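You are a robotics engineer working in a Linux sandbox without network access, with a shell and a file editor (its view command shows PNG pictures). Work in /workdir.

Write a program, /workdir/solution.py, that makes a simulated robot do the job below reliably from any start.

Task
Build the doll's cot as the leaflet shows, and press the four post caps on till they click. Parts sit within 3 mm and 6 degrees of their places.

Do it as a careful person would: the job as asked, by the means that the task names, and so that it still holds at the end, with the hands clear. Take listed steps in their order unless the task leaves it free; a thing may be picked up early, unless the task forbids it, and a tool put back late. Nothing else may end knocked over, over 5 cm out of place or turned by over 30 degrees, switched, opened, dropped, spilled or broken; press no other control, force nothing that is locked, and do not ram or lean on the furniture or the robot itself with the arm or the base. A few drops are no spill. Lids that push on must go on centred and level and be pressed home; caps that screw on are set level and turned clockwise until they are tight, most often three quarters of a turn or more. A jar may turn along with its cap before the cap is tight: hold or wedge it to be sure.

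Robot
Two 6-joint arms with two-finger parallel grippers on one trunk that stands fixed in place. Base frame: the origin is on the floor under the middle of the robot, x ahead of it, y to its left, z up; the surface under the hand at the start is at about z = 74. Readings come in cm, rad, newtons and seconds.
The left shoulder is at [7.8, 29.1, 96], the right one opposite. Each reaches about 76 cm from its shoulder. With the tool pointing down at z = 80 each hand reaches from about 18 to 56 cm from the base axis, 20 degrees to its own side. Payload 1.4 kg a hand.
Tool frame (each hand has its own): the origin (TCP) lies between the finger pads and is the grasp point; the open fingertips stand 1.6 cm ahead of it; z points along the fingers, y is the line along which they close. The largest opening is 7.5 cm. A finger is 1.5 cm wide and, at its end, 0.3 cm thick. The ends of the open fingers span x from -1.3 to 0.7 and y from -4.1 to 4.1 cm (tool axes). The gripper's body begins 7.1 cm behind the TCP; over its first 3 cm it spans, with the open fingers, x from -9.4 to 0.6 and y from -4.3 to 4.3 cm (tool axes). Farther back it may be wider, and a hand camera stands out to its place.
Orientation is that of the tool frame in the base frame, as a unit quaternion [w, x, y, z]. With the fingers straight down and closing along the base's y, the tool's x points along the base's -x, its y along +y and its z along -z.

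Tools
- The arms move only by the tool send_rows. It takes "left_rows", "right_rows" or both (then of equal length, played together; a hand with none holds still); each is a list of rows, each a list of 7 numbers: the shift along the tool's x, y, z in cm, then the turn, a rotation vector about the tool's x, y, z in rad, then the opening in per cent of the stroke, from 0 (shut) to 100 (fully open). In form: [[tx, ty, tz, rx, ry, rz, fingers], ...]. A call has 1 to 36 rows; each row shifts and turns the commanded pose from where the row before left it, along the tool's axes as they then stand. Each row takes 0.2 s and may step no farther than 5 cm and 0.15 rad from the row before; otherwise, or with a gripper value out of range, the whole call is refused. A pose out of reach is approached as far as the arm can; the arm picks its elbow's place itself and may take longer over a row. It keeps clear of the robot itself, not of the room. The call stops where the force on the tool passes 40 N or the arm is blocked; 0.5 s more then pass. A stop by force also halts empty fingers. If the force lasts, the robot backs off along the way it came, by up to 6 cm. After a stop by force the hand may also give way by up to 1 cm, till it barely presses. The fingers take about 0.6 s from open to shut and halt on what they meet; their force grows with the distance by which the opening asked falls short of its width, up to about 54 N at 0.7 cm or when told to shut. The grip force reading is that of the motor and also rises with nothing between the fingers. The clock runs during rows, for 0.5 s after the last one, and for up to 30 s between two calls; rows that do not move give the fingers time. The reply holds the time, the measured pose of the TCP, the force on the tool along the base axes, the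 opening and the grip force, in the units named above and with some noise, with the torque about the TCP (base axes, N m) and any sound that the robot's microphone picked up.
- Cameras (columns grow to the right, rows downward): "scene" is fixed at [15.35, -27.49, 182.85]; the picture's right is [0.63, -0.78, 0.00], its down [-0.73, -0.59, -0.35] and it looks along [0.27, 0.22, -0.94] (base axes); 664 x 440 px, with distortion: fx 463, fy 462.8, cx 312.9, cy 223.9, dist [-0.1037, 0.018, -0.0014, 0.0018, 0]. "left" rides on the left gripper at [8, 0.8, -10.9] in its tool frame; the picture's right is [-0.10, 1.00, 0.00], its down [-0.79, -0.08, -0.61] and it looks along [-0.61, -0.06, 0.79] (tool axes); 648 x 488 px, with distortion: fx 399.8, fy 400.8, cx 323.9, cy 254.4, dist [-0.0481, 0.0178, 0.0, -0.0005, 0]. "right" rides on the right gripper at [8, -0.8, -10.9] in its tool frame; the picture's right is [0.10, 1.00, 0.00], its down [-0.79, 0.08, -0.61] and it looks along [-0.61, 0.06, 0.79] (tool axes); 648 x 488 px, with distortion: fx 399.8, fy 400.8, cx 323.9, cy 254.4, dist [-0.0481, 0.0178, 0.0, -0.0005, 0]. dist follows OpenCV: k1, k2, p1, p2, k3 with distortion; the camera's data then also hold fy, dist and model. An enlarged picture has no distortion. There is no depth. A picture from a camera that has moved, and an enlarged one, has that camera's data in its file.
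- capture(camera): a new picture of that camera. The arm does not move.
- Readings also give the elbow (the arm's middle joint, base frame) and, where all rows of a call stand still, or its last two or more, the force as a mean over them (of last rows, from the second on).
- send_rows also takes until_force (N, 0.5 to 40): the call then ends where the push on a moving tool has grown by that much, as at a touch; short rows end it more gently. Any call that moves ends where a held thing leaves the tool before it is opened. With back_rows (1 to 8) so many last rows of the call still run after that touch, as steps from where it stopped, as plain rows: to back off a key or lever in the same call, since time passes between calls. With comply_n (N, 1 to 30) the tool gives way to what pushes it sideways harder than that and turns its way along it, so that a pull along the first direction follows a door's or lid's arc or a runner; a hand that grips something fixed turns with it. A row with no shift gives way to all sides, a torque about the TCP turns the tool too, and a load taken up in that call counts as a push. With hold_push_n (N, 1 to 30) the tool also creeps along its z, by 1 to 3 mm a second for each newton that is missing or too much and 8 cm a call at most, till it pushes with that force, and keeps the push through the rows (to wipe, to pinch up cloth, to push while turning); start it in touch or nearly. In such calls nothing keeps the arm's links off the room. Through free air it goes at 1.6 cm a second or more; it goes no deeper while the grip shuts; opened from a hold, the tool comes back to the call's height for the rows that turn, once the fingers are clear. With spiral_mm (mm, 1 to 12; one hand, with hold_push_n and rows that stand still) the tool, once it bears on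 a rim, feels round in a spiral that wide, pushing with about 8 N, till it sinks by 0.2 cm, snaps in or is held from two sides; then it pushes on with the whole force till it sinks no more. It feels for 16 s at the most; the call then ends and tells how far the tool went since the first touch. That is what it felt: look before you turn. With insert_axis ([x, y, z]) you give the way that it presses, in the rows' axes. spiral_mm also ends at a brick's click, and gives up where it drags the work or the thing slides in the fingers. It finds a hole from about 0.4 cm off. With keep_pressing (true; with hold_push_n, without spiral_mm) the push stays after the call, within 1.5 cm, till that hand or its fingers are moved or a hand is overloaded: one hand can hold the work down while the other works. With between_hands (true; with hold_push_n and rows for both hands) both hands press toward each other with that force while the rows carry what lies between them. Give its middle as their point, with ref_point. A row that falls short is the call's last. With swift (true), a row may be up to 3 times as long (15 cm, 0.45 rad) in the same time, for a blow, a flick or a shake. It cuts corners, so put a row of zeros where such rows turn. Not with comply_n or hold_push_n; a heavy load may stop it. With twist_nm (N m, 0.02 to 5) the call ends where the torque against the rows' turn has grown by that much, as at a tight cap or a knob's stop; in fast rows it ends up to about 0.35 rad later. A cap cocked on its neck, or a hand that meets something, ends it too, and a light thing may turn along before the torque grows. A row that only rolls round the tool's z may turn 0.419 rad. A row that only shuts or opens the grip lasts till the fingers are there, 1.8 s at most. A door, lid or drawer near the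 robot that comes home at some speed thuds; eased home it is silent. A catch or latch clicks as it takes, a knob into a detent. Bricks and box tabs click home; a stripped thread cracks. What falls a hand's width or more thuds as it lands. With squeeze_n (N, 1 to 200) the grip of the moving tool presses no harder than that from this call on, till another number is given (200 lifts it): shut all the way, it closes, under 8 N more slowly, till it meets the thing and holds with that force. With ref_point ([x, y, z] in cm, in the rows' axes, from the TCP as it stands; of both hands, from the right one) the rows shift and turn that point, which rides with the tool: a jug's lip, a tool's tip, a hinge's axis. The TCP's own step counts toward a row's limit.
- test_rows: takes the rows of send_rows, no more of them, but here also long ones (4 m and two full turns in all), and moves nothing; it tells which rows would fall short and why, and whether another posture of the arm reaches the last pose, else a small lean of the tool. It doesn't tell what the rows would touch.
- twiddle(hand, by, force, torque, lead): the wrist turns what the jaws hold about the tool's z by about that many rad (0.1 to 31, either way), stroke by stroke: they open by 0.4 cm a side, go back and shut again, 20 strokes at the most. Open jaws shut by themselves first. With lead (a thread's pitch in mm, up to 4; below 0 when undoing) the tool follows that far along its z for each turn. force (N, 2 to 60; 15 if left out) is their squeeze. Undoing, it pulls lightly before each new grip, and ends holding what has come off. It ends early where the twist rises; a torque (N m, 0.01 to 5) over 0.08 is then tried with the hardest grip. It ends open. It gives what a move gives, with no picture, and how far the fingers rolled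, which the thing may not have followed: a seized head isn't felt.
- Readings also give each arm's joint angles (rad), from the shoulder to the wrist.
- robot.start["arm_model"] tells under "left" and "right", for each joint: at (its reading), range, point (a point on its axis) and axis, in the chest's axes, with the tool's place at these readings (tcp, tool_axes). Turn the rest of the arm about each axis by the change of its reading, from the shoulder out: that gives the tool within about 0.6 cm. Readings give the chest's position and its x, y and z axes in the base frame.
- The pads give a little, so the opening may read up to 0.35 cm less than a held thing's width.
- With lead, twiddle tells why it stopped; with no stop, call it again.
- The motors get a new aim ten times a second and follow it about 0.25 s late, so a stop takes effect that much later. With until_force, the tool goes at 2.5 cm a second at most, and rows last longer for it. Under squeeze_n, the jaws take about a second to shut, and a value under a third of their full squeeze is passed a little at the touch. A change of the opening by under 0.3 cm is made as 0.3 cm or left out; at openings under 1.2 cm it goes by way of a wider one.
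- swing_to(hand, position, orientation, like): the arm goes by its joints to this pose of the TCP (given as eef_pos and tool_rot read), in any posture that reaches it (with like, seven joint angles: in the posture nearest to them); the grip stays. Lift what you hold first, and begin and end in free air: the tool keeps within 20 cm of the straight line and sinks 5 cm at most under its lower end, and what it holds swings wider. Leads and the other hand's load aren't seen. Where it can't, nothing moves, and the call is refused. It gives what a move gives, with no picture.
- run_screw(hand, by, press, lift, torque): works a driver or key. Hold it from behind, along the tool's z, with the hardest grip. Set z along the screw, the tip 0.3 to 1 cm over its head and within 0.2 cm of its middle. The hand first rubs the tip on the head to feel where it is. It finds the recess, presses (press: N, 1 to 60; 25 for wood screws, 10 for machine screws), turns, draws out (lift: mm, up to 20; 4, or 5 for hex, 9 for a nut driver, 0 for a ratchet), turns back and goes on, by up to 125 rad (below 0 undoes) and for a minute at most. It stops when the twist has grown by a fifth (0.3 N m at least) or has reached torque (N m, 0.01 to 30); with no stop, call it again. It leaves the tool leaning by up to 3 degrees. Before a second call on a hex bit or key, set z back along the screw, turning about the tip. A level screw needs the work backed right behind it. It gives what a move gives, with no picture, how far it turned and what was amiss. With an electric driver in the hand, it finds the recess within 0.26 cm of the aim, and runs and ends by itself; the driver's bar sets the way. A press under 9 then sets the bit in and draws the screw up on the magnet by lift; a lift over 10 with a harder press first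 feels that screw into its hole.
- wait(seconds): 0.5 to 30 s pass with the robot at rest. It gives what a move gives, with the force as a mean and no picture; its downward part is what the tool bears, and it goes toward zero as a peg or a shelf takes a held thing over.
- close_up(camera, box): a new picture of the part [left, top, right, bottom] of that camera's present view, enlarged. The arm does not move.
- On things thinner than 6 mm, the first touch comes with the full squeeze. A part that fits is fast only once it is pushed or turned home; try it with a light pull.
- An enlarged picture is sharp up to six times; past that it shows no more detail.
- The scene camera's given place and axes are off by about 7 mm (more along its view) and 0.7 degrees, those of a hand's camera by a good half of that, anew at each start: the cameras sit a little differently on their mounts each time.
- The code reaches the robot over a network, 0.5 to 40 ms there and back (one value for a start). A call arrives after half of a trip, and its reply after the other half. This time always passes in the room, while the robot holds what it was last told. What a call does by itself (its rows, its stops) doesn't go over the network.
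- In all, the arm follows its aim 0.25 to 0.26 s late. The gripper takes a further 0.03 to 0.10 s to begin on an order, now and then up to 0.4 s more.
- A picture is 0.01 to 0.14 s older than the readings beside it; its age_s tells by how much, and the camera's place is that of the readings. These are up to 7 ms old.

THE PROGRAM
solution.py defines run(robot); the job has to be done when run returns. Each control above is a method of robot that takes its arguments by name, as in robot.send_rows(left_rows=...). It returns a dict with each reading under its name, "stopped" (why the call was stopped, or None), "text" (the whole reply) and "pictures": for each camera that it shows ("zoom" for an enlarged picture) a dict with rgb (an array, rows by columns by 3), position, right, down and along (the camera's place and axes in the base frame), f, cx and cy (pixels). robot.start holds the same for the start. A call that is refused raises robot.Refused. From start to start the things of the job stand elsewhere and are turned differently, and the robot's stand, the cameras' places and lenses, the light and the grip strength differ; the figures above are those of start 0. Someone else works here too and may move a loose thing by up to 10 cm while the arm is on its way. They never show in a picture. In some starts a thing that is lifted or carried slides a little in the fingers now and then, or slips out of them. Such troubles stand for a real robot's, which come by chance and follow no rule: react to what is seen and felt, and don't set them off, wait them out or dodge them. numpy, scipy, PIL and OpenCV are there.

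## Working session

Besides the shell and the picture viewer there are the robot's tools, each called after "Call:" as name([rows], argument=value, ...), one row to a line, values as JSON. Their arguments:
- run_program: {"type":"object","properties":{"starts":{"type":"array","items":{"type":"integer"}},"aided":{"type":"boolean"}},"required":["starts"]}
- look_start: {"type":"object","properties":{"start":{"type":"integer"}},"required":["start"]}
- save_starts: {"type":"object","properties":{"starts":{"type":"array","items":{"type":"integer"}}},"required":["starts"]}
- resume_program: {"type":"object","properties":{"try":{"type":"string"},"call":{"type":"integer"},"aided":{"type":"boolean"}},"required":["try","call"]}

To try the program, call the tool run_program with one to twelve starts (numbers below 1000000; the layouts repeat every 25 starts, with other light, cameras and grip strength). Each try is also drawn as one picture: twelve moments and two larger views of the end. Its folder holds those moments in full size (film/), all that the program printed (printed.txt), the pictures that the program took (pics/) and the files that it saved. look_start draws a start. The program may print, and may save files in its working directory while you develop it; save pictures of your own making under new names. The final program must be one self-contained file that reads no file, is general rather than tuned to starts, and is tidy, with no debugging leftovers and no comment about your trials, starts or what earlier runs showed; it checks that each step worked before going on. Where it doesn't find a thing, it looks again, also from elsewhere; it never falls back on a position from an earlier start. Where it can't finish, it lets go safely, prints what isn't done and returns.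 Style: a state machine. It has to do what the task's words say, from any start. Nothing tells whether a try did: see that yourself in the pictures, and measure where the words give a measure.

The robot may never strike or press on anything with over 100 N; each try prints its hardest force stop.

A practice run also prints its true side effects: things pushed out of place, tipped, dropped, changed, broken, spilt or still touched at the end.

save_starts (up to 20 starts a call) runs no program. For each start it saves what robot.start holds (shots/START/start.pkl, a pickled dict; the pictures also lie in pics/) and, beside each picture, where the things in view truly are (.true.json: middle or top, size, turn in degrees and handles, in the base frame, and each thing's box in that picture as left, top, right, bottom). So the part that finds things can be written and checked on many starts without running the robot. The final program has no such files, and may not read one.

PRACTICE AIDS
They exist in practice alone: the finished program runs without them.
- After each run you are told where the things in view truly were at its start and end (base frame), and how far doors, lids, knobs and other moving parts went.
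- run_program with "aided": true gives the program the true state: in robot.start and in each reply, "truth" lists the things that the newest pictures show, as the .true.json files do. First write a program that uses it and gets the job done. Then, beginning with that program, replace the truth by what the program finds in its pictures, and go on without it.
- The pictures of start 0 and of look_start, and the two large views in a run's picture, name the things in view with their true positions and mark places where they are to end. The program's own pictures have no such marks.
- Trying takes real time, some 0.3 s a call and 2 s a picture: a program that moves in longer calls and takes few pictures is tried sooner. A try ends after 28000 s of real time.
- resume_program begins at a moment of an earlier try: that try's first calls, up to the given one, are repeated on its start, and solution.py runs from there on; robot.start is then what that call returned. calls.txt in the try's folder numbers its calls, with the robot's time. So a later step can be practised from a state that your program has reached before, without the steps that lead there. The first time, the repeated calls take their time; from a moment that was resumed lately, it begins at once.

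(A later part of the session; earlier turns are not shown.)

```bash
cd /workdir && wc -l src/*.py tools/*.py exp/*.py
```

```text
  171 src/a_geom.py
   77 src/b_solid.py
  197 src/c_parts.py
  224 src/d_pic.py
  103 src/e_calib.py
  173 src/f_arm.py
  277 src/g_sight.py
   76 src/h_route.py
  108 src/i_plan.py
  204 src/m_job.py
   20 tools/batch.py
   11 tools/build.py
   13 tools/chk.py
   45 tools/dbg.py
  120 tools/devwrap.py
   32 tools/expbase.py
   26 tools/framefit.py
   21 tools/lay.py
    7 tools/mklay.py
   15 tools/mont.py
   50 tools/paramfit.py
    1 exp/all.py
    1 exp/survey.py
 1972 total
```

```bash
cd /workdir && cat src/a_geom.py src/b_solid.py src/c_parts.py
```

```text
import copy
import functools
import itertools
import math

import cv2
import numpy as np
from scipy import linalg, ndimage
from scipy.sparse import csgraph
from scipy.spatial import ConvexHull
from scipy.spatial.transform import Rotation

# ---------------------------------------------------------------- poses


def pose(rot=None, at=(0, 0, 0)):
    """A 4 x 4 pose from a rotation matrix and a place."""
    T = np.eye(4)
    if rot is not None:
        T[:3, :3] = rot
    T[:3, 3] = at
    return T


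def shift(x=0.0, y=0.0, z=0.0):
    return pose(None, (x, y, z))


def turn(x=0.0, y=0.0, z=0.0):
    return pose(cv2.Rodrigues(np.array([x, y, z], float))[0])


def flat(x, y, z, yaw):
    """An upright pose."""
    return shift(x, y, z) @ turn(z=yaw)


def inv(T):
    return pose(T[:3, :3].T, -T[:3, :3].T @ T[:3, 3])


def apply(T, points):
    return np.asarray(points, float) @ T[:3, :3].T + T[:3, 3]


def rotvec(T):
    return Rotation.from_matrix(T[:3, :3]).as_rotvec()


def to_vec(T):
    return np.r_[T[:3, 3], rotvec(T)]


def from_vec(v):
    return shift(*v[:3]) @ turn(*v[3:6])


def yaw_of(T):
    return math.atan2(T[1, 0], T[0, 0])


def wrap(angle, period=2 * math.pi):
    return (angle + period / 2) % period - period / 2


def unit(v):
    v = np.asarray(v, float)
    return v / np.maximum(np.linalg.norm(v, axis=-1, keepdims=True), 1e-12)


def norm(v):
    return float(np.linalg.norm(v))


def moved(poses, by):
    """A pose or a stack of poses, shifted along the room's axes."""
    poses = np.array(poses)
    poses[..., :3, 3] += by
    return poses


def raised(poses, height):
    return moved(poses, (0, 0, height))


def between(A, B, share):
    """The pose that lies a share of the way from A to B."""
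    T = A @ turn(*(share * rotvec(inv(A) @ B)))
    T[:3, 3] = A[:3, 3] + share * (B[:3, 3] - A[:3, 3])
    return T


DOWN = pose(np.diag([-1.0, 1.0, -1.0]))


def tool_pose(at, heading, pitch=0.0):
    """The tool with level jaws: its camera faces the heading, its fingers lean that way by pitch."""
    return flat(*at, heading) @ turn(y=-pitch) @ DOWN


# ---------------------------------------------------------------- the arms' build

SIDE = {"left": -1.0, "right": 1.0}
UPPER_ARM, FOREARM, FOREARM_KINK = 26.4, math.hypot(24.5, 6.0), math.atan2(6.0, 24.5)
WRIST_DROP = 7.4
WRIST_IN_TOOL = np.array([-4.4, 0.0, -16.63])
JOINT_LOW = np.array([-1.5, -1.2, 0.25, -1.53, 0.45, -2.05])
JOINT_HIGH = np.array([2.0, 2.05, 2.75, 1.53, 2.69, 2.05])


def shoulder(hand):
    return np.array([6.0, -30.0 * SIDE[hand], 96.0])


def hinge(axis, angle, at=(0, 0, 0)):
    """A step followed by a turn about one of the three axes, for one angle or a stack of them."""
    T = np.tile(shift(*at), (*np.shape(angle), 1, 1))
    i, j = (axis + 1) % 3, (axis + 2) % 3
    T[..., i, i] = T[..., j, j] = np.cos(angle)
    T[..., j, i], T[..., i, j] = np.sin(angle), -np.sin(angle)
    return T


def chain(hand, q):
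    """The six joints' points and axes, and the tool's pose, for one posture or a stack of them."""
    s, q, right_angle = SIDE[hand], np.moveaxis(np.asarray(q, float), -1, 0), math.pi / 2
    T, points, axes = np.eye(4), [], []
    for axis, sign, angle, step in ((2, s, q[0], shoulder(hand)), (1, 1, q[1], (2, 0, 0)),
                                    (1, 1, q[2] - right_angle, (0, 0, UPPER_ARM)), (1, 1, q[3] - right_angle, (24.5, 0, 6)),
                                    (0, -s, q[4] - right_angle, (0, 0, -WRIST_DROP)), (2, -s, q[5], (0, 0, 0))):
        T = T @ hinge(axis, sign * angle, step)
        points.append(T[..., :3, 3])
        axes.append(sign * T[..., :3, axis])
    return np.stack(points, -2), np.stack(axes, -2), T @ (DOWN @ shift(*-WRIST_IN_TOOL))


def forward(hand, q):
    return chain(hand, q)[2]


def jacobian(hand, q, point):
    """The shift of a point that rides with the tool, and the tool's turn, for each joint's turn."""
    points, axes, _ = chain(hand, q)
    return np.vstack([np.cross(axes, point - points).T, axes.T])


def inverse(hand, T):
    """Joint angles for a pose or a stack of poses; where it is out of reach, the arm is stretched."""
    s = SIDE[hand]
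    R = T[..., :3, :3]
    w = T[..., :3, 3] + R @ WRIST_IN_TOOL - shoulder(hand)
    az = np.arctan2(w[..., 1], w[..., 0])
    c, n = np.cos(az)[..., None], np.sin(az)[..., None]
    M = R * [-1, 1, -1]
    m0, m1 = c * M[..., 0, :] + n * M[..., 1, :], c * M[..., 1, :] - n * M[..., 0, :]
    lean = np.arctan2(m0[..., 2], M[..., 2, 2])
    sway = -np.arcsin(np.clip(m1[..., 2], -1, 1))
    roll = np.arctan2(m1[..., 0], m1[..., 1])
    dx = np.hypot(w[..., 0], w[..., 1]) - 2 + WRIST_DROP * np.sin(lean)
    dz = w[..., 2] + WRIST_DROP * np.cos(lean)
    span = np.hypot(dx, dz)
    bend = np.arccos(np.clip((span ** 2 - UPPER_ARM ** 2 - FOREARM ** 2) / (2 * UPPER_ARM * FOREARM), -1, 1))
    q1 = np.arctan2(dx, dz) - np.arctan2(FOREARM * np.sin(bend), UPPER_ARM + FOREARM * np.cos(bend))
    q2 = bend + FOREARM_KINK
    return np.stack([s * az, q1, q2, lean + math.pi - q1 - q2, math.pi / 2 - s * sway, -s * roll], -1)


def room(q):
    """How far a posture is from the arm's limits, in about cm."""
    span = np.sqrt(UPPER_ARM ** 2 + FOREARM ** 2 + 2 * UPPER_ARM * FOREARM * np.cos(q[..., 2] - FOREARM_KINK))
    return np.minimum(15 * np.minimum(q - JOINT_LOW, JOINT_HIGH - q).min(-1), UPPER_ARM + FOREARM - span)


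# ---------------------------------------------------------------- solids

WOOD, HOLE, BLUE, YELLOW, PINK, GREEN, WHITE, BROWN, METAL = range(9)
NOTHING = -1


class Solid:
    """A convex piece of one material, with sample points along its edges."""

    def __init__(self, corners, material, drawn=True, pitch=0.3):
        corners = np.asarray(corners, float)
        hull = ConvexHull(corners)
        self.material, self.corners = material, corners[hull.vertices]
        self.planes = np.unique(np.round(hull.equations, 5) + 0.0, axis=0)
        self.middle = (corners.min(0) + corners.max(0)) / 2
        self.radius = np.linalg.norm(corners - self.middle, axis=1).max()
        samples = []
        for face, (simplex, others) in enumerate(zip(hull.simplices, hull.neighbors)):
            for k, other in enumerate(others):
                n0, n1 = hull.equations[face, :3], hull.equations[other, :3]
                if drawn and other > face and n0 @ n1 < 0.99995:
                    a, b = corners[np.delete(simplex, k)]
                    count = max(1, round(norm(b - a) / pitch))
                    samples += [np.r_[a + (b - a) * (i + 0.5) / count, unit(b - a), n0, n1] for i in range(count)]
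        self.samples = np.array(samples).reshape(-1, 12)

    def depth(self, origin, rays):
        """How far each unit ray runs before it meets the solid."""
        slope = rays @ self.planes[:, :3].T
        slope[np.abs(slope) < 1e-9] = 1e-9
        t = -(self.planes[:, :3] @ origin + self.planes[:, 3]) / slope
        enter, leave = np.where(slope < 0, t, 0).max(1), np.where(slope > 0, t, np.inf).min(1)
        return np.where(enter < leave, enter, np.inf)


class Body:
    """A rigid thing made of solids."""

    def __init__(self, solids):
        self.solids = solids
        self.samples = np.vstack([s.samples for s in solids])
        self.materials = np.concatenate([np.full(len(s.samples), s.material) for s in solids])
        self.corners = np.vstack([s.corners for s in solids])
        self.middles, self.radii = np.array([s.middle for s in solids]), np.array([s.radius for s in solids])


def box(xs, ys, zs, material, **options):
    return Solid(list(itertools.product(xs, ys, zs)), material, **options)


def round_solid(x, y, profile, material, sides=20, **options):
    """An upright solid of revolution from (radius, height) pairs."""
    a = np.arange(sides) * 2 * math.pi / sides
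    grow = 2 / (1 + math.cos(math.pi / sides))
    rings = [np.c_[x + r * grow * np.cos(a), y + r * grow * np.sin(a), np.full(sides, z)] for r, z in profile]
    return Solid(np.vstack(rings), material, **options)


def hole(x, y, z, radius):
    return round_solid(x, y, [(radius, z - 0.02), (radius, z + 0.004)], HOLE, sides=14)


def cast(scene, rays):
    """Depth and material of what each ray from the camera meets in a list of (body, pose in the camera)."""
    depth, material = np.full(len(rays), np.inf), np.full(len(rays), NOTHING)
    for body, T in scene:
        origin, local = inv(T)[:3, 3], rays @ T[:3, :3]
        to_middles = body.middles - origin
        passing = (to_middles ** 2).sum(1)[:, None] - (to_middles @ local.T) ** 2 < body.radii[:, None] ** 2
        for k in np.flatnonzero(passing.any(1)):
            near = np.flatnonzero(passing[k])
            found = body.solids[k].depth(origin, local[near])
            nearer = found < depth[near]
            depth[near[nearer]], material[near[nearer]] = found[nearer], body.solids[k].material
    return depth, material


# ---------------------------------------------------------------- the kit

TABLE = 74.0
BOTH = (-1, 1)
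POST_X, POST_Y, POST_TOP, PIN_TOP, RAIL_TOP = 11.9, 6.4, 13.5, 16.0, 5.0
HOLES_X = (-6.9, -2.3, 2.3, 6.9)
TENON = 1.2


def block(xs, ys, zs, rounding=0.0):
    """The room that a piece takes: its middle, its half sizes, and a radius round its upright edges."""
    spans = np.array([xs, ys, zs], float)
    return np.r_[spans.mean(1), abs(spans[:, 1] - spans[:, 0]) / 2, rounding]


def column(x, y, zs, radius):
    return block((x, x), (y, y), zs, radius)


class Kind:
    """A sort of thing: how it looks and the room it takes. Its origin is under its middle."""

    def __init__(self, name, material, solids, blocks, symmetry=math.pi):
        self.name, self.material, self.body, self.symmetry = name, material, Body(solids), symmetry
        self.blocks = np.array(blocks)
        self.half = abs(self.body.corners).max(0)[:2]
        self.height = self.body.corners[:, 2].max()


def frame_kind():
    solids, blocks = [], []
    for s in BOTH:
        side, end = ((-10.9, 10.9), (s * 5.3, s * 7.5), (3, RAIL_TOP)), ((s * 10.8, s * 13), (-5.4, 5.4), (3, RAIL_TOP))
        solids += [box(*side, WOOD), box(*end, WOOD), box((-10.9, 10.9), (s * 4.3, s * 5.3), (3, 3.8), WOOD)]
        blocks += [block(*side), block(*end), block((-10.9, 10.9), (s * 4.3, s * 5.3), (3, 4.5))]
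    for sx, sy in itertools.product(BOTH, BOTH):
        x, y, wide = sx * POST_X, sy * POST_Y, (sx * 10.8, sx * 13)
        solids += [box(wide, (sy * 5.3, sy * 7.5), (0, RAIL_TOP), WOOD),
                   box(wide, (sy * 5.83, sy * 7.5), (RAIL_TOP, POST_TOP), WOOD),
                   round_solid(x, y, [(0.4, POST_TOP), (0.4, PIN_TOP - 0.15), (0.25, PIN_TOP)], WOOD)]
        solids += [box((x + k * 0.37, x + k * 1.1), (sy * 5.3, sy * 5.83), (RAIL_TOP, POST_TOP), WOOD) for k in BOTH]
        solids += [box((sx * a, sx * b), (sy * 4.3, sy * 5.3), (3.8, 4.5), WOOD) for a, b in ((1.87, 4.93), (8.67, 10.8))]
        solids += [hole(sx * h, y, RAIL_TOP, 0.4) for h in HOLES_X[2:]]
        blocks += [block(wide, (sy * 5.3, sy * 7.5), (0, POST_TOP)), column(x, y, (POST_TOP, PIN_TOP), 0.4)]
    return Kind("frame", WOOD, solids, blocks)


def board_kind(name, material, side, top):
    def height(y):
        return top - (top - side) * (y / 5.75) ** 2

    outline = [(-5.75, 0), (5.75, 0)] + [(y, height(y)) for y in np.linspace(-5.75, 5.75, 13)]
    blocks = [block((-0.3, 0.3), (-y, y), (0, height(y - 1.0))) for y in (5.75, 4.4, 2.6)]
    return Kind(name, material, [Solid([(0.3 * s, y, z) for s in BOTH for y, z in outline], material)], blocks)


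def plain_kind(name, material, x, y, height, extra=()):
    spans = (-x, x), (-y, y), (0, height)
    return Kind(name, material, [box(*spans, material), *extra], [block(*spans)])


FRAME = frame_kind()
SLAT = plain_kind("slat", BLUE, 1.8, 5.2, 1.0)
RAIL = plain_kind("top rail", WOOD, 13.0, 1.1, 1.4, [hole(x, 0, 1.4, 0.42) for x in (-POST_X, *HOLES_X, POST_X)])
HEADBOARD = board_kind("headboard", PINK, 7.85, 10.8)
FOOTBOARD = board_kind("footboard", GREEN, 6.05, 7.85)
SPINDLE = Kind("spindle", WHITE,
               [round_solid(0, 0, profile, WHITE, pitch=0.2) for profile in
                ([(0.25, 0), (0.4, 0.15), (0.4, TENON)], [(0.62, TENON), (0.62, 9.65)], [(0.4, 9.65), (0.4, 10.55), (0.25, 10.7)])],
               [column(0, 0, (0, 10.7), 0.62)], symmetry=0.0)
CAP = Kind("post cap", YELLOW, [round_solid(0, 0, [(1.15, 0), (1.15, 1.52), (0.93, 2.09), (0.41, 2.4)], YELLOW, pitch=0.15)],
           [column(0, 0, (0, 2.4), 1.15)], symmetry=0.0)
STAND = plain_kind("spindle stand", BROWN, 4.69, 8.91, 2.5)
RACK = plain_kind("board rack", BROWN, 6.0, 4.0, 2.6)
SHEET = [apply(turn(y=0.53), (x, y, z)) for x in (0, 0.3) for y in (-21, 21) for z in (0.2, 30)]
LEAFLET = Kind("leaflet", WHITE, [Solid(SHEET, WHITE)],
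               [block((0.586 * z - 0.3, 16), (-21, 21), (z, z + 2)) for z in range(0, 26, 2)], symmetry=2 * math.pi)
STAND_PLACES = [shift(x, y, 1.3) for x in (-2.5, 2.5) for y in (-6.75, -2.25, 2.25, 6.75)]
RACK_PLACES = {HEADBOARD: shift(-3.8, 0, 0.8), FOOTBOARD: shift(3.8, 0, 0.8)}

# ---------------------------------------------------------------- the hand

FULL_OPENING = 7.5
MOUNT = {"left": from_vec([8.0, 0.8, -10.9, -0.498, -0.548, 1.604]),
         "right": from_vec([8.0, -0.8, -10.9, -0.532, -0.484, 1.415])}
# Sections of a finger: z, front x, back x, and outer and inner y from the pad's face.
FINGER_SECTIONS = np.array([(1.6, 0.45, -0.34, 0.22, 0.0), (1.5, 0.62, -0.75, 0.265, 0.0), (-1.04, 0.55, -2.82, 0.766, 0.056),
                            (-4.2, 0.62, -5.86, 2.01, 0.31), (-7.1, 0.62, -9.4, 2.4, 0.45)])


def finger_body(side):
    rings = [[(x, side * y, z) for x in (front, back) for y in (outer, inner)] for z, front, back, outer, inner in FINGER_SECTIONS]
    return [Solid(rings[i] + rings[i + 1], METAL, drawn=i < 3, pitch=0.12) for i in range(4)]


FINGERS = {side: Body(finger_body(side)) for side in BOTH}
PALM = Body([box((-9.4, 0.6), (-4.3, 4.3), (-10, -6.4), METAL, drawn=False)])


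def hand_scene(mount, opening):
    """The fingers and the palm as their own camera sees them."""
    tool = inv(mount)
    return [(FINGERS[side], tool @ shift(y=side * opening / 2)) for side in BOTH] + [(PALM, tool)]


def finger_balls():
    """Balls (x, y, z, radius) that fill the finger on the +y side of a shut hand."""
    balls, z = [], 1.48
    while z > -7:
        front, back, outer, inner = (np.interp(-z, -FINGER_SECTIONS[:, 0], FINGER_SECTIONS[:, k]) for k in range(1, 5))
        radius = (outer - inner) / 2
        pitch = max(0.5, 1.3 * radius)
        balls += [(x, inner + radius, z, radius) for x in np.linspace(front - radius, back + radius, 1 + int((front - back) / pitch))]
        z -= pitch
    return np.array(balls)


FINGER_BALLS = finger_balls()
PALM_BALLS = np.array([(x, y, -7.8, 1.2) for x in np.linspace(-8.3, -0.5, 5) for y in np.linspace(-3.4, 3.4, 5)]
                      + [(x, y, -10, 2.1) for x in (-7.3, -4.4, -1.5) for y in (-2.6, 0, 2.6)]
                      + [(-4.4, 0, z, r) for z, r in ((-12, 3.4), (-15, 3.6), (-18, 4.5), (-23, 4.5))]
                      + [(x, 0, -12, 1.3) for x in (0.5, 2.5, 4.5, 6.5)])


def hand_balls(hand, opening):
    finger = FINGER_BALLS + [0, opening / 2, 0, 0]
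    return np.vstack([finger, finger * [1, -1, 1, 1], PALM_BALLS, np.r_[apply(MOUNT[hand], (0, 0, -1.2)), 2.1]])


def skin_balls(kind, place):
    """Points about 1.2 cm apart on the faces of a kind's blocks, as balls."""
    balls = []
    for x, y, z, *half, rounding in kind.blocks:
        half[2] = max(half[2] - rounding, 0.0)
        grid = np.array(list(itertools.product(*(np.linspace(-h, h, 1 + math.ceil(2 * h / 1.2)) for h in half))))
        skin = grid[(abs(grid) > np.array(half) - 1e-6).any(1)]
        balls.append(np.c_[apply(place, skin + [x, y, z]), np.full(len(skin), rounding)])
    return np.vstack(balls)


# ---------------------------------------------------------------- things and the room between them

TRUNK = plain_kind("trunk", METAL, 8.0, 38.0, 27.0)
HAND = Kind("hand", METAL, PALM.solids,
            [block((-0.9 * (2.2 - z), 0.7), (-5, 5), (z, z + 1)) for z in np.arange(-7.4, 1)]
            + [block((-9.5, 0.7), (-6, 6), (-12, -6.6)), column(-4.4, 0, (-28, -12), 4.5), block((0, 10.5), (-2.8, 2.8), (-14, -9.5))])
FOREARM_TUBE = Kind("forearm", METAL, PALM.solids, [column(0, 0, (-4, FOREARM + 4), 5.5)])


class Thing:
    """Something of a kind, placed in the room or on a parent: another thing or a hand."""

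    def __init__(self, kind, place=None, parent=None):
        self.kind, self.place, self.parent, self.belief = kind, place, parent, None

    @property
    def pose(self):
        return self.place if self.parent is None else self.parent.pose @ self.place

    @property
    def root(self):
        """The thing that it stands on or in, else itself."""
        return self.parent if isinstance(self.parent, Thing) else self

    def hand_to(self, parent):
        """Changes the parent and stays where it is."""
        self.place, self.parent = self.pose if parent is None else inv(parent.pose) @ self.pose, parent


def clearance(poses, balls, things, enough=4.0):
    """For each of a stack of poses, the least gap between the balls that ride with it and the things, up to `enough`."""
    poses = np.reshape(poses, (-1, 4, 4))
    points = (balls[:, :3] @ poses[:, :3, :3].transpose(0, 2, 1) + poses[:, None, :3, 3]).reshape(-1, 3)
    radii, gaps = np.tile(balls[:, 3], len(poses)), np.full(len(points), float(enough))
    for thing in things:
        T, blocks = thing.pose, thing.kind.blocks
        outer = blocks[:, 3:6] + blocks[:, 6:] * [1, 1, 0]
        low, high = (blocks[:, :3] - outer).min(0), (blocks[:, :3] + outer).max(0)
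        middle, half = apply(T, (low + high) / 2), abs(T[:3, :3]) @ (high - low) / 2
        near = np.flatnonzero(abs(points[:, 0] - middle[0]) - radii < half[0] + enough)
        for axis in (1, 2):
            near = near[abs(points[near, axis] - middle[axis]) - radii[near] < half[axis] + enough]
        if len(near):
            local = (points[near] - T[:3, 3]) @ T[:3, :3]
            for piece in blocks:
                x, y, z = (abs(local - piece[:3]) - piece[3:6]).T
                side = np.hypot(np.maximum(x, 0), np.maximum(y, 0)) + np.minimum(np.maximum(x, y), 0) - piece[6]
                gap = np.hypot(np.maximum(side, 0), np.maximum(z, 0)) + np.minimum(np.maximum(side, z), 0)
                gaps[near] = np.minimum(gaps[near], gap - radii[near])
    return gaps.reshape(len(poses), -1).min(1, initial=enough)


def height_over_table(poses, balls):
    poses = np.reshape(poses, (-1, 4, 4))
    return (poses[:, 2, :3] @ balls[:, :3].T + poses[:, 2, 3:] - balls[:, 3]).min(1) - TABLE
```

```bash
cd /workdir && cat src/d_pic.py src/e_calib.py
```

```text
# ---------------------------------------------------------------- pictures


def ramp(value, zero, one):
    return np.clip((value - zero) / (one - zero), 0, 1)


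def chroma(rgb):
    """Warmth (red over blue), greenness and brightness, all logarithmic."""
    r, g, b = np.moveaxis(np.log(np.maximum(rgb, 0) + 6), -1, 0)
    return r - b, g - (r + b) / 2, (r + g + b) / 3


class Picture:
    """A picture with its lens."""

    def __init__(self, data, grey=None):
        self.rgb = np.asarray(data["rgb"], np.float32)
        self.height, self.width = self.rgb.shape[:2]
        self.f = np.array([data["f"], data.get("fy", data["f"])], float)
        self.centre = np.array([data["cx"], data["cy"]], float)
        self.dist = np.asarray(data.get("dist", np.zeros(5)), float)
        self.grey = self.find_grey() if grey is None else grey
        self.masks = {}

    def find_grey(self):
        """The colour cast, taken from the many grey things in view."""
        warm, green, bright = chroma(cv2.resize(self.rgb, None, fx=0.2, fy=0.2, interpolation=cv2.INTER_AREA))
        grey = np.array([-0.08, 0.02])
        for width in (0.3, 0.15, 0.12):
            near = (abs(warm - grey[0]) < width) & (abs(green - grey[1]) < 0.08) & (bright < 5.4)
            if near.any():
                grey = np.array([np.median(warm[near]), np.median(green[near])])
        return grey

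    def bend(self, xy):
        k1, k2, p1, p2, k3 = self.dist
        x, y = xy[..., 0], xy[..., 1]
        r2 = np.minimum(x * x + y * y, 2.0)
        k = 1 + r2 * (k1 + r2 * (k2 + r2 * k3))
        return np.stack([x * k + 2 * p1 * x * y + p2 * (r2 + 2 * x * x),
                         y * k + 2 * p2 * x * y + p1 * (r2 + 2 * y * y)], -1)

    def project(self, points):
        return self.bend(points[..., :2] / np.maximum(points[..., 2:], 0.5)) * self.f + self.centre

    def rays(self, pixels):
        bent = (np.asarray(pixels, float) - self.centre) / self.f
        xy = bent.copy()
        for _ in range(6):
            xy += bent - self.bend(xy)
        return unit(np.concatenate([xy, np.ones_like(xy[..., :1])], -1))

    def inside(self, pixels, margin=0.0):
        return ((pixels >= margin) & (pixels <= [self.width - 1 - margin, self.height - 1 - margin])).all(-1)

    def sample(self, pixels):
        at = np.asarray(pixels, np.float32)
        return cv2.remap(self.rgb, at[..., 0], at[..., 1], cv2.INTER_CUBIC, borderMode=cv2.BORDER_REPLICATE)

    def likeness(self, material, rgb):
        """Grows by about one from the surroundings to the material."""
        warm, green, bright = chroma(rgb)
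        warm, green = warm - self.grey[0], green - self.grey[1]
        if material == WOOD:
            return ramp(warm, 0.12, 0.45) * ramp(green, -0.1, -0.02)
        if material == BROWN:
            return ramp(warm, 0.1, 0.35) * ramp(green, -0.2, -0.12)
        if material == BLUE:
            return ramp(warm, -0.1, -0.27)
        if material == YELLOW:
            return ramp(warm, 0.2, 0.5) * ramp(green - 0.15 * warm, 0.03, 0.09)
        if material == PINK:
            return ramp(green, -0.06, -0.16)
        if material == GREEN:
            return ramp(green - 0.3 * np.maximum(warm, 0), 0.05, 0.14)
        tint = np.minimum(np.hypot(np.maximum(abs(warm) - 0.1, 0), 2 * np.maximum(abs(green) - 0.03, 0)), 0.5)
        if material == WHITE:
            return 1.6 * bright - 2.5 * tint
        if material == METAL:
            return -1.6 * bright - 2.0 * tint
        return -1.2 * bright

    def mask(self, material, shrink):
        """The likeness of each pixel of a picture that is so many times smaller."""
        if (material, shrink) not in self.masks:
            small = cv2.resize(self.rgb, None, fx=1 / shrink, fy=1 / shrink, interpolation=cv2.INTER_AREA)
            self.masks[material, shrink] = cv2.GaussianBlur(self.likeness(material, small).astype(np.float32), (0, 0), 0.8)
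        return self.masks[material, shrink]

    def cover(self, scene, shrink):
        """Which pixels of a picture that is so many times smaller the scene's bodies cover."""
        covered = np.zeros((self.height // shrink, self.width // shrink), np.uint8)
        for body, T in scene:
            for solid in body.solids:
                corners = apply(T, solid.corners)
                if (corners[:, 2] > 1).sum() > 2:
                    pixels = np.clip(self.project(corners[corners[:, 2] > 1]), -3000, 3000) / shrink
                    cv2.fillConvexPoly(covered, cv2.convexHull(pixels.astype(np.int32)), 1)
        return cv2.dilate(covered, np.ones((3, 3), np.uint8)) > 0


class Outline:
    """The visible silhouette points of one body of a scene, and where the picture shows them."""

    def __init__(self, picture, scene, index, most=700):
        body, T = scene[index]
        self.picture, self.index = picture, index
        points, normals = apply(T, body.samples[:, :3]), body.samples[:, 6:].reshape(-1, 2, 3) @ T[:3, :3].T
        facing = np.einsum("nij,nj->ni", normals, points) < 0
        pixels = picture.project(points)
        keep = np.flatnonzero((facing[:, 0] != facing[:, 1]) & (points[:, 2] > 2) & picture.inside(pixels, 4))
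        if len(keep) > 3 * most:
            keep = keep[np.linspace(0, len(keep) - 1, 3 * most).astype(int)]
        points, pixels = points[keep], pixels[keep]
        along = unit(picture.project(points + 0.02 * body.samples[keep, 3:6] @ T[:3, :3].T) - pixels)
        across = along[:, ::-1] * [1, -1]
        across *= np.sign(((picture.project(points + 0.02 * normals[keep].sum(1)) - pixels) * across).sum(1))[:, None]
        probes = np.vstack([pixels + d * across for d in (-0.3, -2.0, 1.0, 3.0)])
        depth, material = (v.reshape(4, -1) for v in cast(scene, picture.rays(probes)))
        own = body.materials[keep]
        seen = (depth[0] > np.linalg.norm(points, axis=1) - 0.9) & (material[:2] == own).all(0)
        seen &= (material[2:] != own).all(0) & (depth[2:] > depth[0] - 0.9).all(0)
        self.points, self.materials = body.samples[keep[seen], :3], own[seen]
        self.pixels, self.across = pixels[seen], across[seen]
        self.found, self.targets = np.zeros(len(self.points), bool), self.pixels

    def search(self, reach):
        """Looks across each point, up to reach pixels, for the edge of its material."""
        if not len(self.points):
            return self
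        step, half = 0.5, int(2 * reach) + 9
        offsets = np.arange(-half, half + 1) * step
        at = self.pixels[:, None] + offsets[:, None] * self.across[:, None]
        aside = self.across[:, None, ::-1] * [1, -1]
        rgb = sum(self.picture.sample(at + k * aside) for k in (-1, 0, 1)) / 3
        like = np.zeros(rgb.shape[:2])
        for material in np.unique(self.materials):
            like[self.materials == material] = self.picture.likeness(material, rgb[self.materials == material])
        like = ndimage.gaussian_filter1d(like, 1.0, axis=1)
        drop = np.zeros_like(like)
        drop[:, 9:-9] = like[:, 6:-12] - like[:, 12:-6]
        drop *= self.picture.inside(at, 2)
        best = (np.tanh(drop) * np.exp(-0.5 * (offsets / (reach + 1)) ** 2)).argmax(1).clip(9, 2 * half - 9)
        rows = np.arange(len(best))
        window = rgb[rows[:, None], best[:, None] + np.arange(-7, 8)]
        contrast = unit(window[:, 1:4].mean(1) - window[:, -4:-1].mean(1))
        slope = np.maximum(-np.diff(np.einsum("nkc,nc->nk", window, contrast), axis=1), 0)
        places, middle = np.arange(-6.5, 7) * step, np.zeros(len(best))
        for _ in range(3):
            weight = slope ** 2 * np.exp(-0.5 * ((places - middle[:, None]) / 1.3) ** 2) + 1e-9
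            middle = weight @ places / weight.sum(1)
        self.found = drop[rows, best] > 0.3
        self.targets = self.pixels + (offsets[best] + middle)[:, None] * self.across
        return self

    def misses(self, T):
        """How far the found edges lie from the body's outline at this pose, in pixels."""
        return ((self.picture.project(apply(T, self.points)) - self.targets) * self.across).sum(1)


class Fit:
    """Moves the first bodies of `scene_of(x)` till their outlines lie on the picture's edges.

    x is drawn to zero with the spreads `sigma`; `reaches` are the search widths in turn. `share` is the part of
    the outlines that the picture confirms, `support` the same for the way of moving that it confirms least.
    """

    def __init__(self, picture, scene_of, sigma, reaches=(12, 6, 3, 2), tracked=1, start=None):
        sigma = np.asarray(sigma, float)
        self.x = np.zeros(len(sigma)) if start is None else start
        held = np.diag(sigma ** -2.0)
        for reach in reaches:
            scene = scene_of(self.x)
            self.outlines = [Outline(picture, scene, i).search(reach) for i in range(tracked)]
            found, miss = np.concatenate([o.found for o in self.outlines]), self.misses(scene)
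            slope = np.array([self.misses(scene_of(self.x + 1e-4 * e)) - miss for e in np.diag(sigma)]).T / (1e-4 * sigma)
            for scale in (reach / 2, reach / 4, max(reach / 6, 0.5)):
                weight = 0.25 * found / (1 + (miss / scale) ** 2) ** 2 / max(scale, 1.0) ** 2
                self.info = slope.T @ (slope * weight[:, None]) + held
                self.x = self.x - np.linalg.solve(self.info, slope.T @ (weight * miss) + held @ self.x)
                miss = self.misses(scene_of(self.x))
        self.scene = scene_of(self.x)
        hit = found & (abs(miss) < 1.2)
        self.count, self.share = len(hit), hit.sum() / max(len(hit), 1)
        self.support = linalg.eigh(slope[hit].T @ slope[hit] + held, slope.T @ slope + held, eigvals_only=True)[0]

    def misses(self, scene):
        return np.concatenate([o.misses(scene[o.index][1]) for o in self.outlines])

    def good(self, count, share=0.5, support=0.2):
        return self.count >= count and self.share >= share and self.support >= support


def slide(picture, scene, reach=60, rolls=(0.0,), shrink=2, tracked=1):
    """The turn before the camera that best lays the first bodies' outlines on their colours, and its score."""
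    outlines = [Outline(picture, scene, i, most=200) for i in range(tracked)]
    pixels, across, materials = (np.concatenate([getattr(o, name) for o in outlines]) for name in ("pixels", "across", "materials"))
    used = np.flatnonzero(materials != HOLE)
    if len(used) < 10:
        return np.eye(4), 0.0
    used = used[np.linspace(0, len(used) - 1, min(len(used), 500 // shrink)).astype(int)]
    pixels, across, materials = pixels[used], across[used], materials[used]
    r = max(int(reach / shrink), 1)
    pad = r + 80 // shrink
    masks = {material: np.pad(picture.mask(material, shrink), pad, mode="edge") for material in set(materials)}
    middle, best = pixels.mean(0), (-np.inf,)

    def patch(material, at):
        return masks[material][at[1] - r:at[1] + r + 1, at[0] - r:at[0] + r + 1]

    for roll in rolls:
        R = turn(z=roll)[:2, :2]
        turned = middle + (pixels - middle) @ R.T
        inner, outer = (((turned + 0.5 + d * shrink * across @ R.T) // shrink).astype(int) + pad for d in (-1.4, 1.4))
        score = sum(np.minimum(patch(m, i) - patch(m, o), 1) for m, i, o in zip(materials, inner, outer)) / len(used)
        v, u = np.unravel_index(score.argmax(), score.shape)
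        if score[v, u] > best[0]:
            best = (float(score[v, u]), roll, middle + shrink * np.array([u - r, v - r]))
    score, roll, reached = best
    was, now = picture.rays(middle), picture.rays(reached)
    return turn(*(now * roll)) @ turn(*np.cross(was, now)), score


# ---------------------------------------------------------------- calibration

OFFSETS, SAGS, PLAYS, MOUNTING = slice(0, 6), slice(6, 9), slice(9, 15), slice(15, 21)
BASE, SKEW, STRETCH = slice(21, 24), slice(24, 27), 27
PLAY_SPREAD = np.array([0.0025, 0.0013, 0.0013, 0.0015, 0.0015, 0.0015])
ARM_SPREAD = np.r_[0.012, 0.01, 0.012, 0.06, 0.04, 0.05, [0.005] * 3, PLAY_SPREAD, 0.25, 0.25, 0.45, [0.005] * 3,
                   1.3, 0.5, 0.4, [0.25] * 3, 0.2]


class Calibration:
    """A Kalman filter for how the hands and their cameras truly lie, and for where the frame stands.

    Each arm has joint offsets, sag under its weight, play that lasts till a joint moves, its camera's seat,
    a shift of its base, a shift that turns with the shoulder, and a change of the tool's length.
    """

    ARMS, FRAME = {"left": slice(0, 28), "right": slice(28, 56)}, slice(56, 59)

    def __init__(self):
        self.x, self.P = np.zeros(59), np.diag(np.r_[ARM_SPREAD, ARM_SPREAD, 1, 1, 1] ** 2)
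        self.posture = {hand: np.zeros(6) for hand in SIDE}
        for hand in SIDE:
            own = self.x[self.ARMS[hand]]
            own[SAGS], own[SKEW], own[STRETCH] = 0.007, (-0.35, 0.2 * SIDE[hand], 0), -0.25

    @staticmethod
    def joint_errors(own, q):
        slopes = np.cumsum(q[..., 1:4], -1) - [0, FOREARM_KINK, 0]
        levers = np.cumsum((np.sin(slopes) * [UPPER_ARM, FOREARM, 15.0])[..., ::-1], -1)[..., ::-1] / 30
        errors = np.zeros_like(q) + own[OFFSETS] + own[PLAYS]
        errors[..., 1:4] += own[SAGS] * levers
        return errors

    @staticmethod
    def shifts(own, hand, q, T):
        return own[BASE] + hinge(2, SIDE[hand] * q[..., 0])[..., :3, :3] @ own[SKEW] + own[STRETCH] * T[..., :3, 2]

    def tool(self, hand, q, x=None):
        """The tool's true pose for readings, or for a stack of them."""
        own = (self.x if x is None else x)[self.ARMS[hand]]
        T = forward(hand, q + self.joint_errors(own, q))
        return moved(T, self.shifts(own, hand, q, T))

    def solve(self, hand, T):
        """The readings at which the tool truly has a pose, or each of a stack of poses."""
        own = self.x[self.ARMS[hand]]
        q = inverse(hand, moved(T, -self.shifts(own, hand, inverse(hand, T), T)))
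        return q - self.joint_errors(own, q - own[OFFSETS])

    def mount(self, hand, x=None):
        return MOUNT[hand] @ from_vec((self.x if x is None else x)[self.ARMS[hand]][MOUNTING])

    def camera(self, hand, q, x=None):
        return self.tool(hand, q, x) @ self.mount(hand, x)

    def frame(self, x=None):
        at_x, at_y, yaw = (self.x if x is None else x)[self.FRAME]
        return flat(at_x, at_y, TABLE, yaw)

    def put_frame(self, T, spread):
        """Forgets what was known about the frame and takes it to be about here."""
        self.x[self.FRAME] = T[0, 3], T[1, 3], yaw_of(T)
        self.P[self.FRAME, :] = self.P[:, self.FRAME] = 0
        self.doubt_frame(spread)

    def doubt_frame(self, spread):
        self.P[self.FRAME, self.FRAME] += np.diag([spread, spread, spread / 15]) ** 2

    def renew_play(self, hand, q):
        kept = np.ones(len(self.x))
        plays = np.arange(len(self.x))[self.ARMS[hand]][PLAYS]
        kept[plays] = np.exp(-abs(q - self.posture[hand]) / 0.006)
        self.x, self.P = self.x * kept, self.P * np.outer(kept, kept)
        self.P[plays, plays] += (1 - kept[plays] ** 2) * PLAY_SPREAD ** 2
        self.posture[hand] = q

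    def slope(self, seen_at, x):
        """How the pose `seen_at(x)` changes with the state, in its own axes."""
        back = inv(seen_at(x))
        changes = [back @ seen_at(x + 1e-5 * e) for e in np.eye(len(x))]
        return np.array([(*D[:3, 3], D[2, 1], D[0, 2], D[1, 0]) for D in changes]).T / 1e-5

    def fit(self, picture, seen_at, scene_at, floor, reaches, first=None, tracked=1):
        """Fits a pose before the camera that the state predicts, as freely as the state's doubt allows."""
        expected, H = seen_at(self.x), self.slope(seen_at, self.x)
        root = np.linalg.cholesky(H @ self.P @ H.T + np.diag(np.square(floor)))
        start = None if first is None else np.linalg.solve(root, to_vec(inv(expected) @ first))
        fit = Fit(picture, lambda u: scene_at(expected @ from_vec(root @ u)), np.ones(6), reaches, tracked, start)
        fit.pose, fit.seen_at, fit.floor = expected @ from_vec(root @ fit.x), seen_at, floor
        fit.doubt = root @ np.linalg.inv(fit.info) @ root.T
        return fit

    def learn(self, fit):
        x = self.x
        for _ in range(2):
            H = self.slope(fit.seen_at, x)
            S = H @ self.P @ H.T + np.diag(np.square(fit.floor))
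            gain = self.P @ H.T @ np.linalg.inv(S)
            x = self.x + gain @ (to_vec(inv(fit.seen_at(x)) @ fit.pose) + H @ (x - self.x))
        self.x, self.P = x, self.P - gain @ (S - fit.doubt) @ gain.T
        self.P = (self.P + self.P.T) / 2
```

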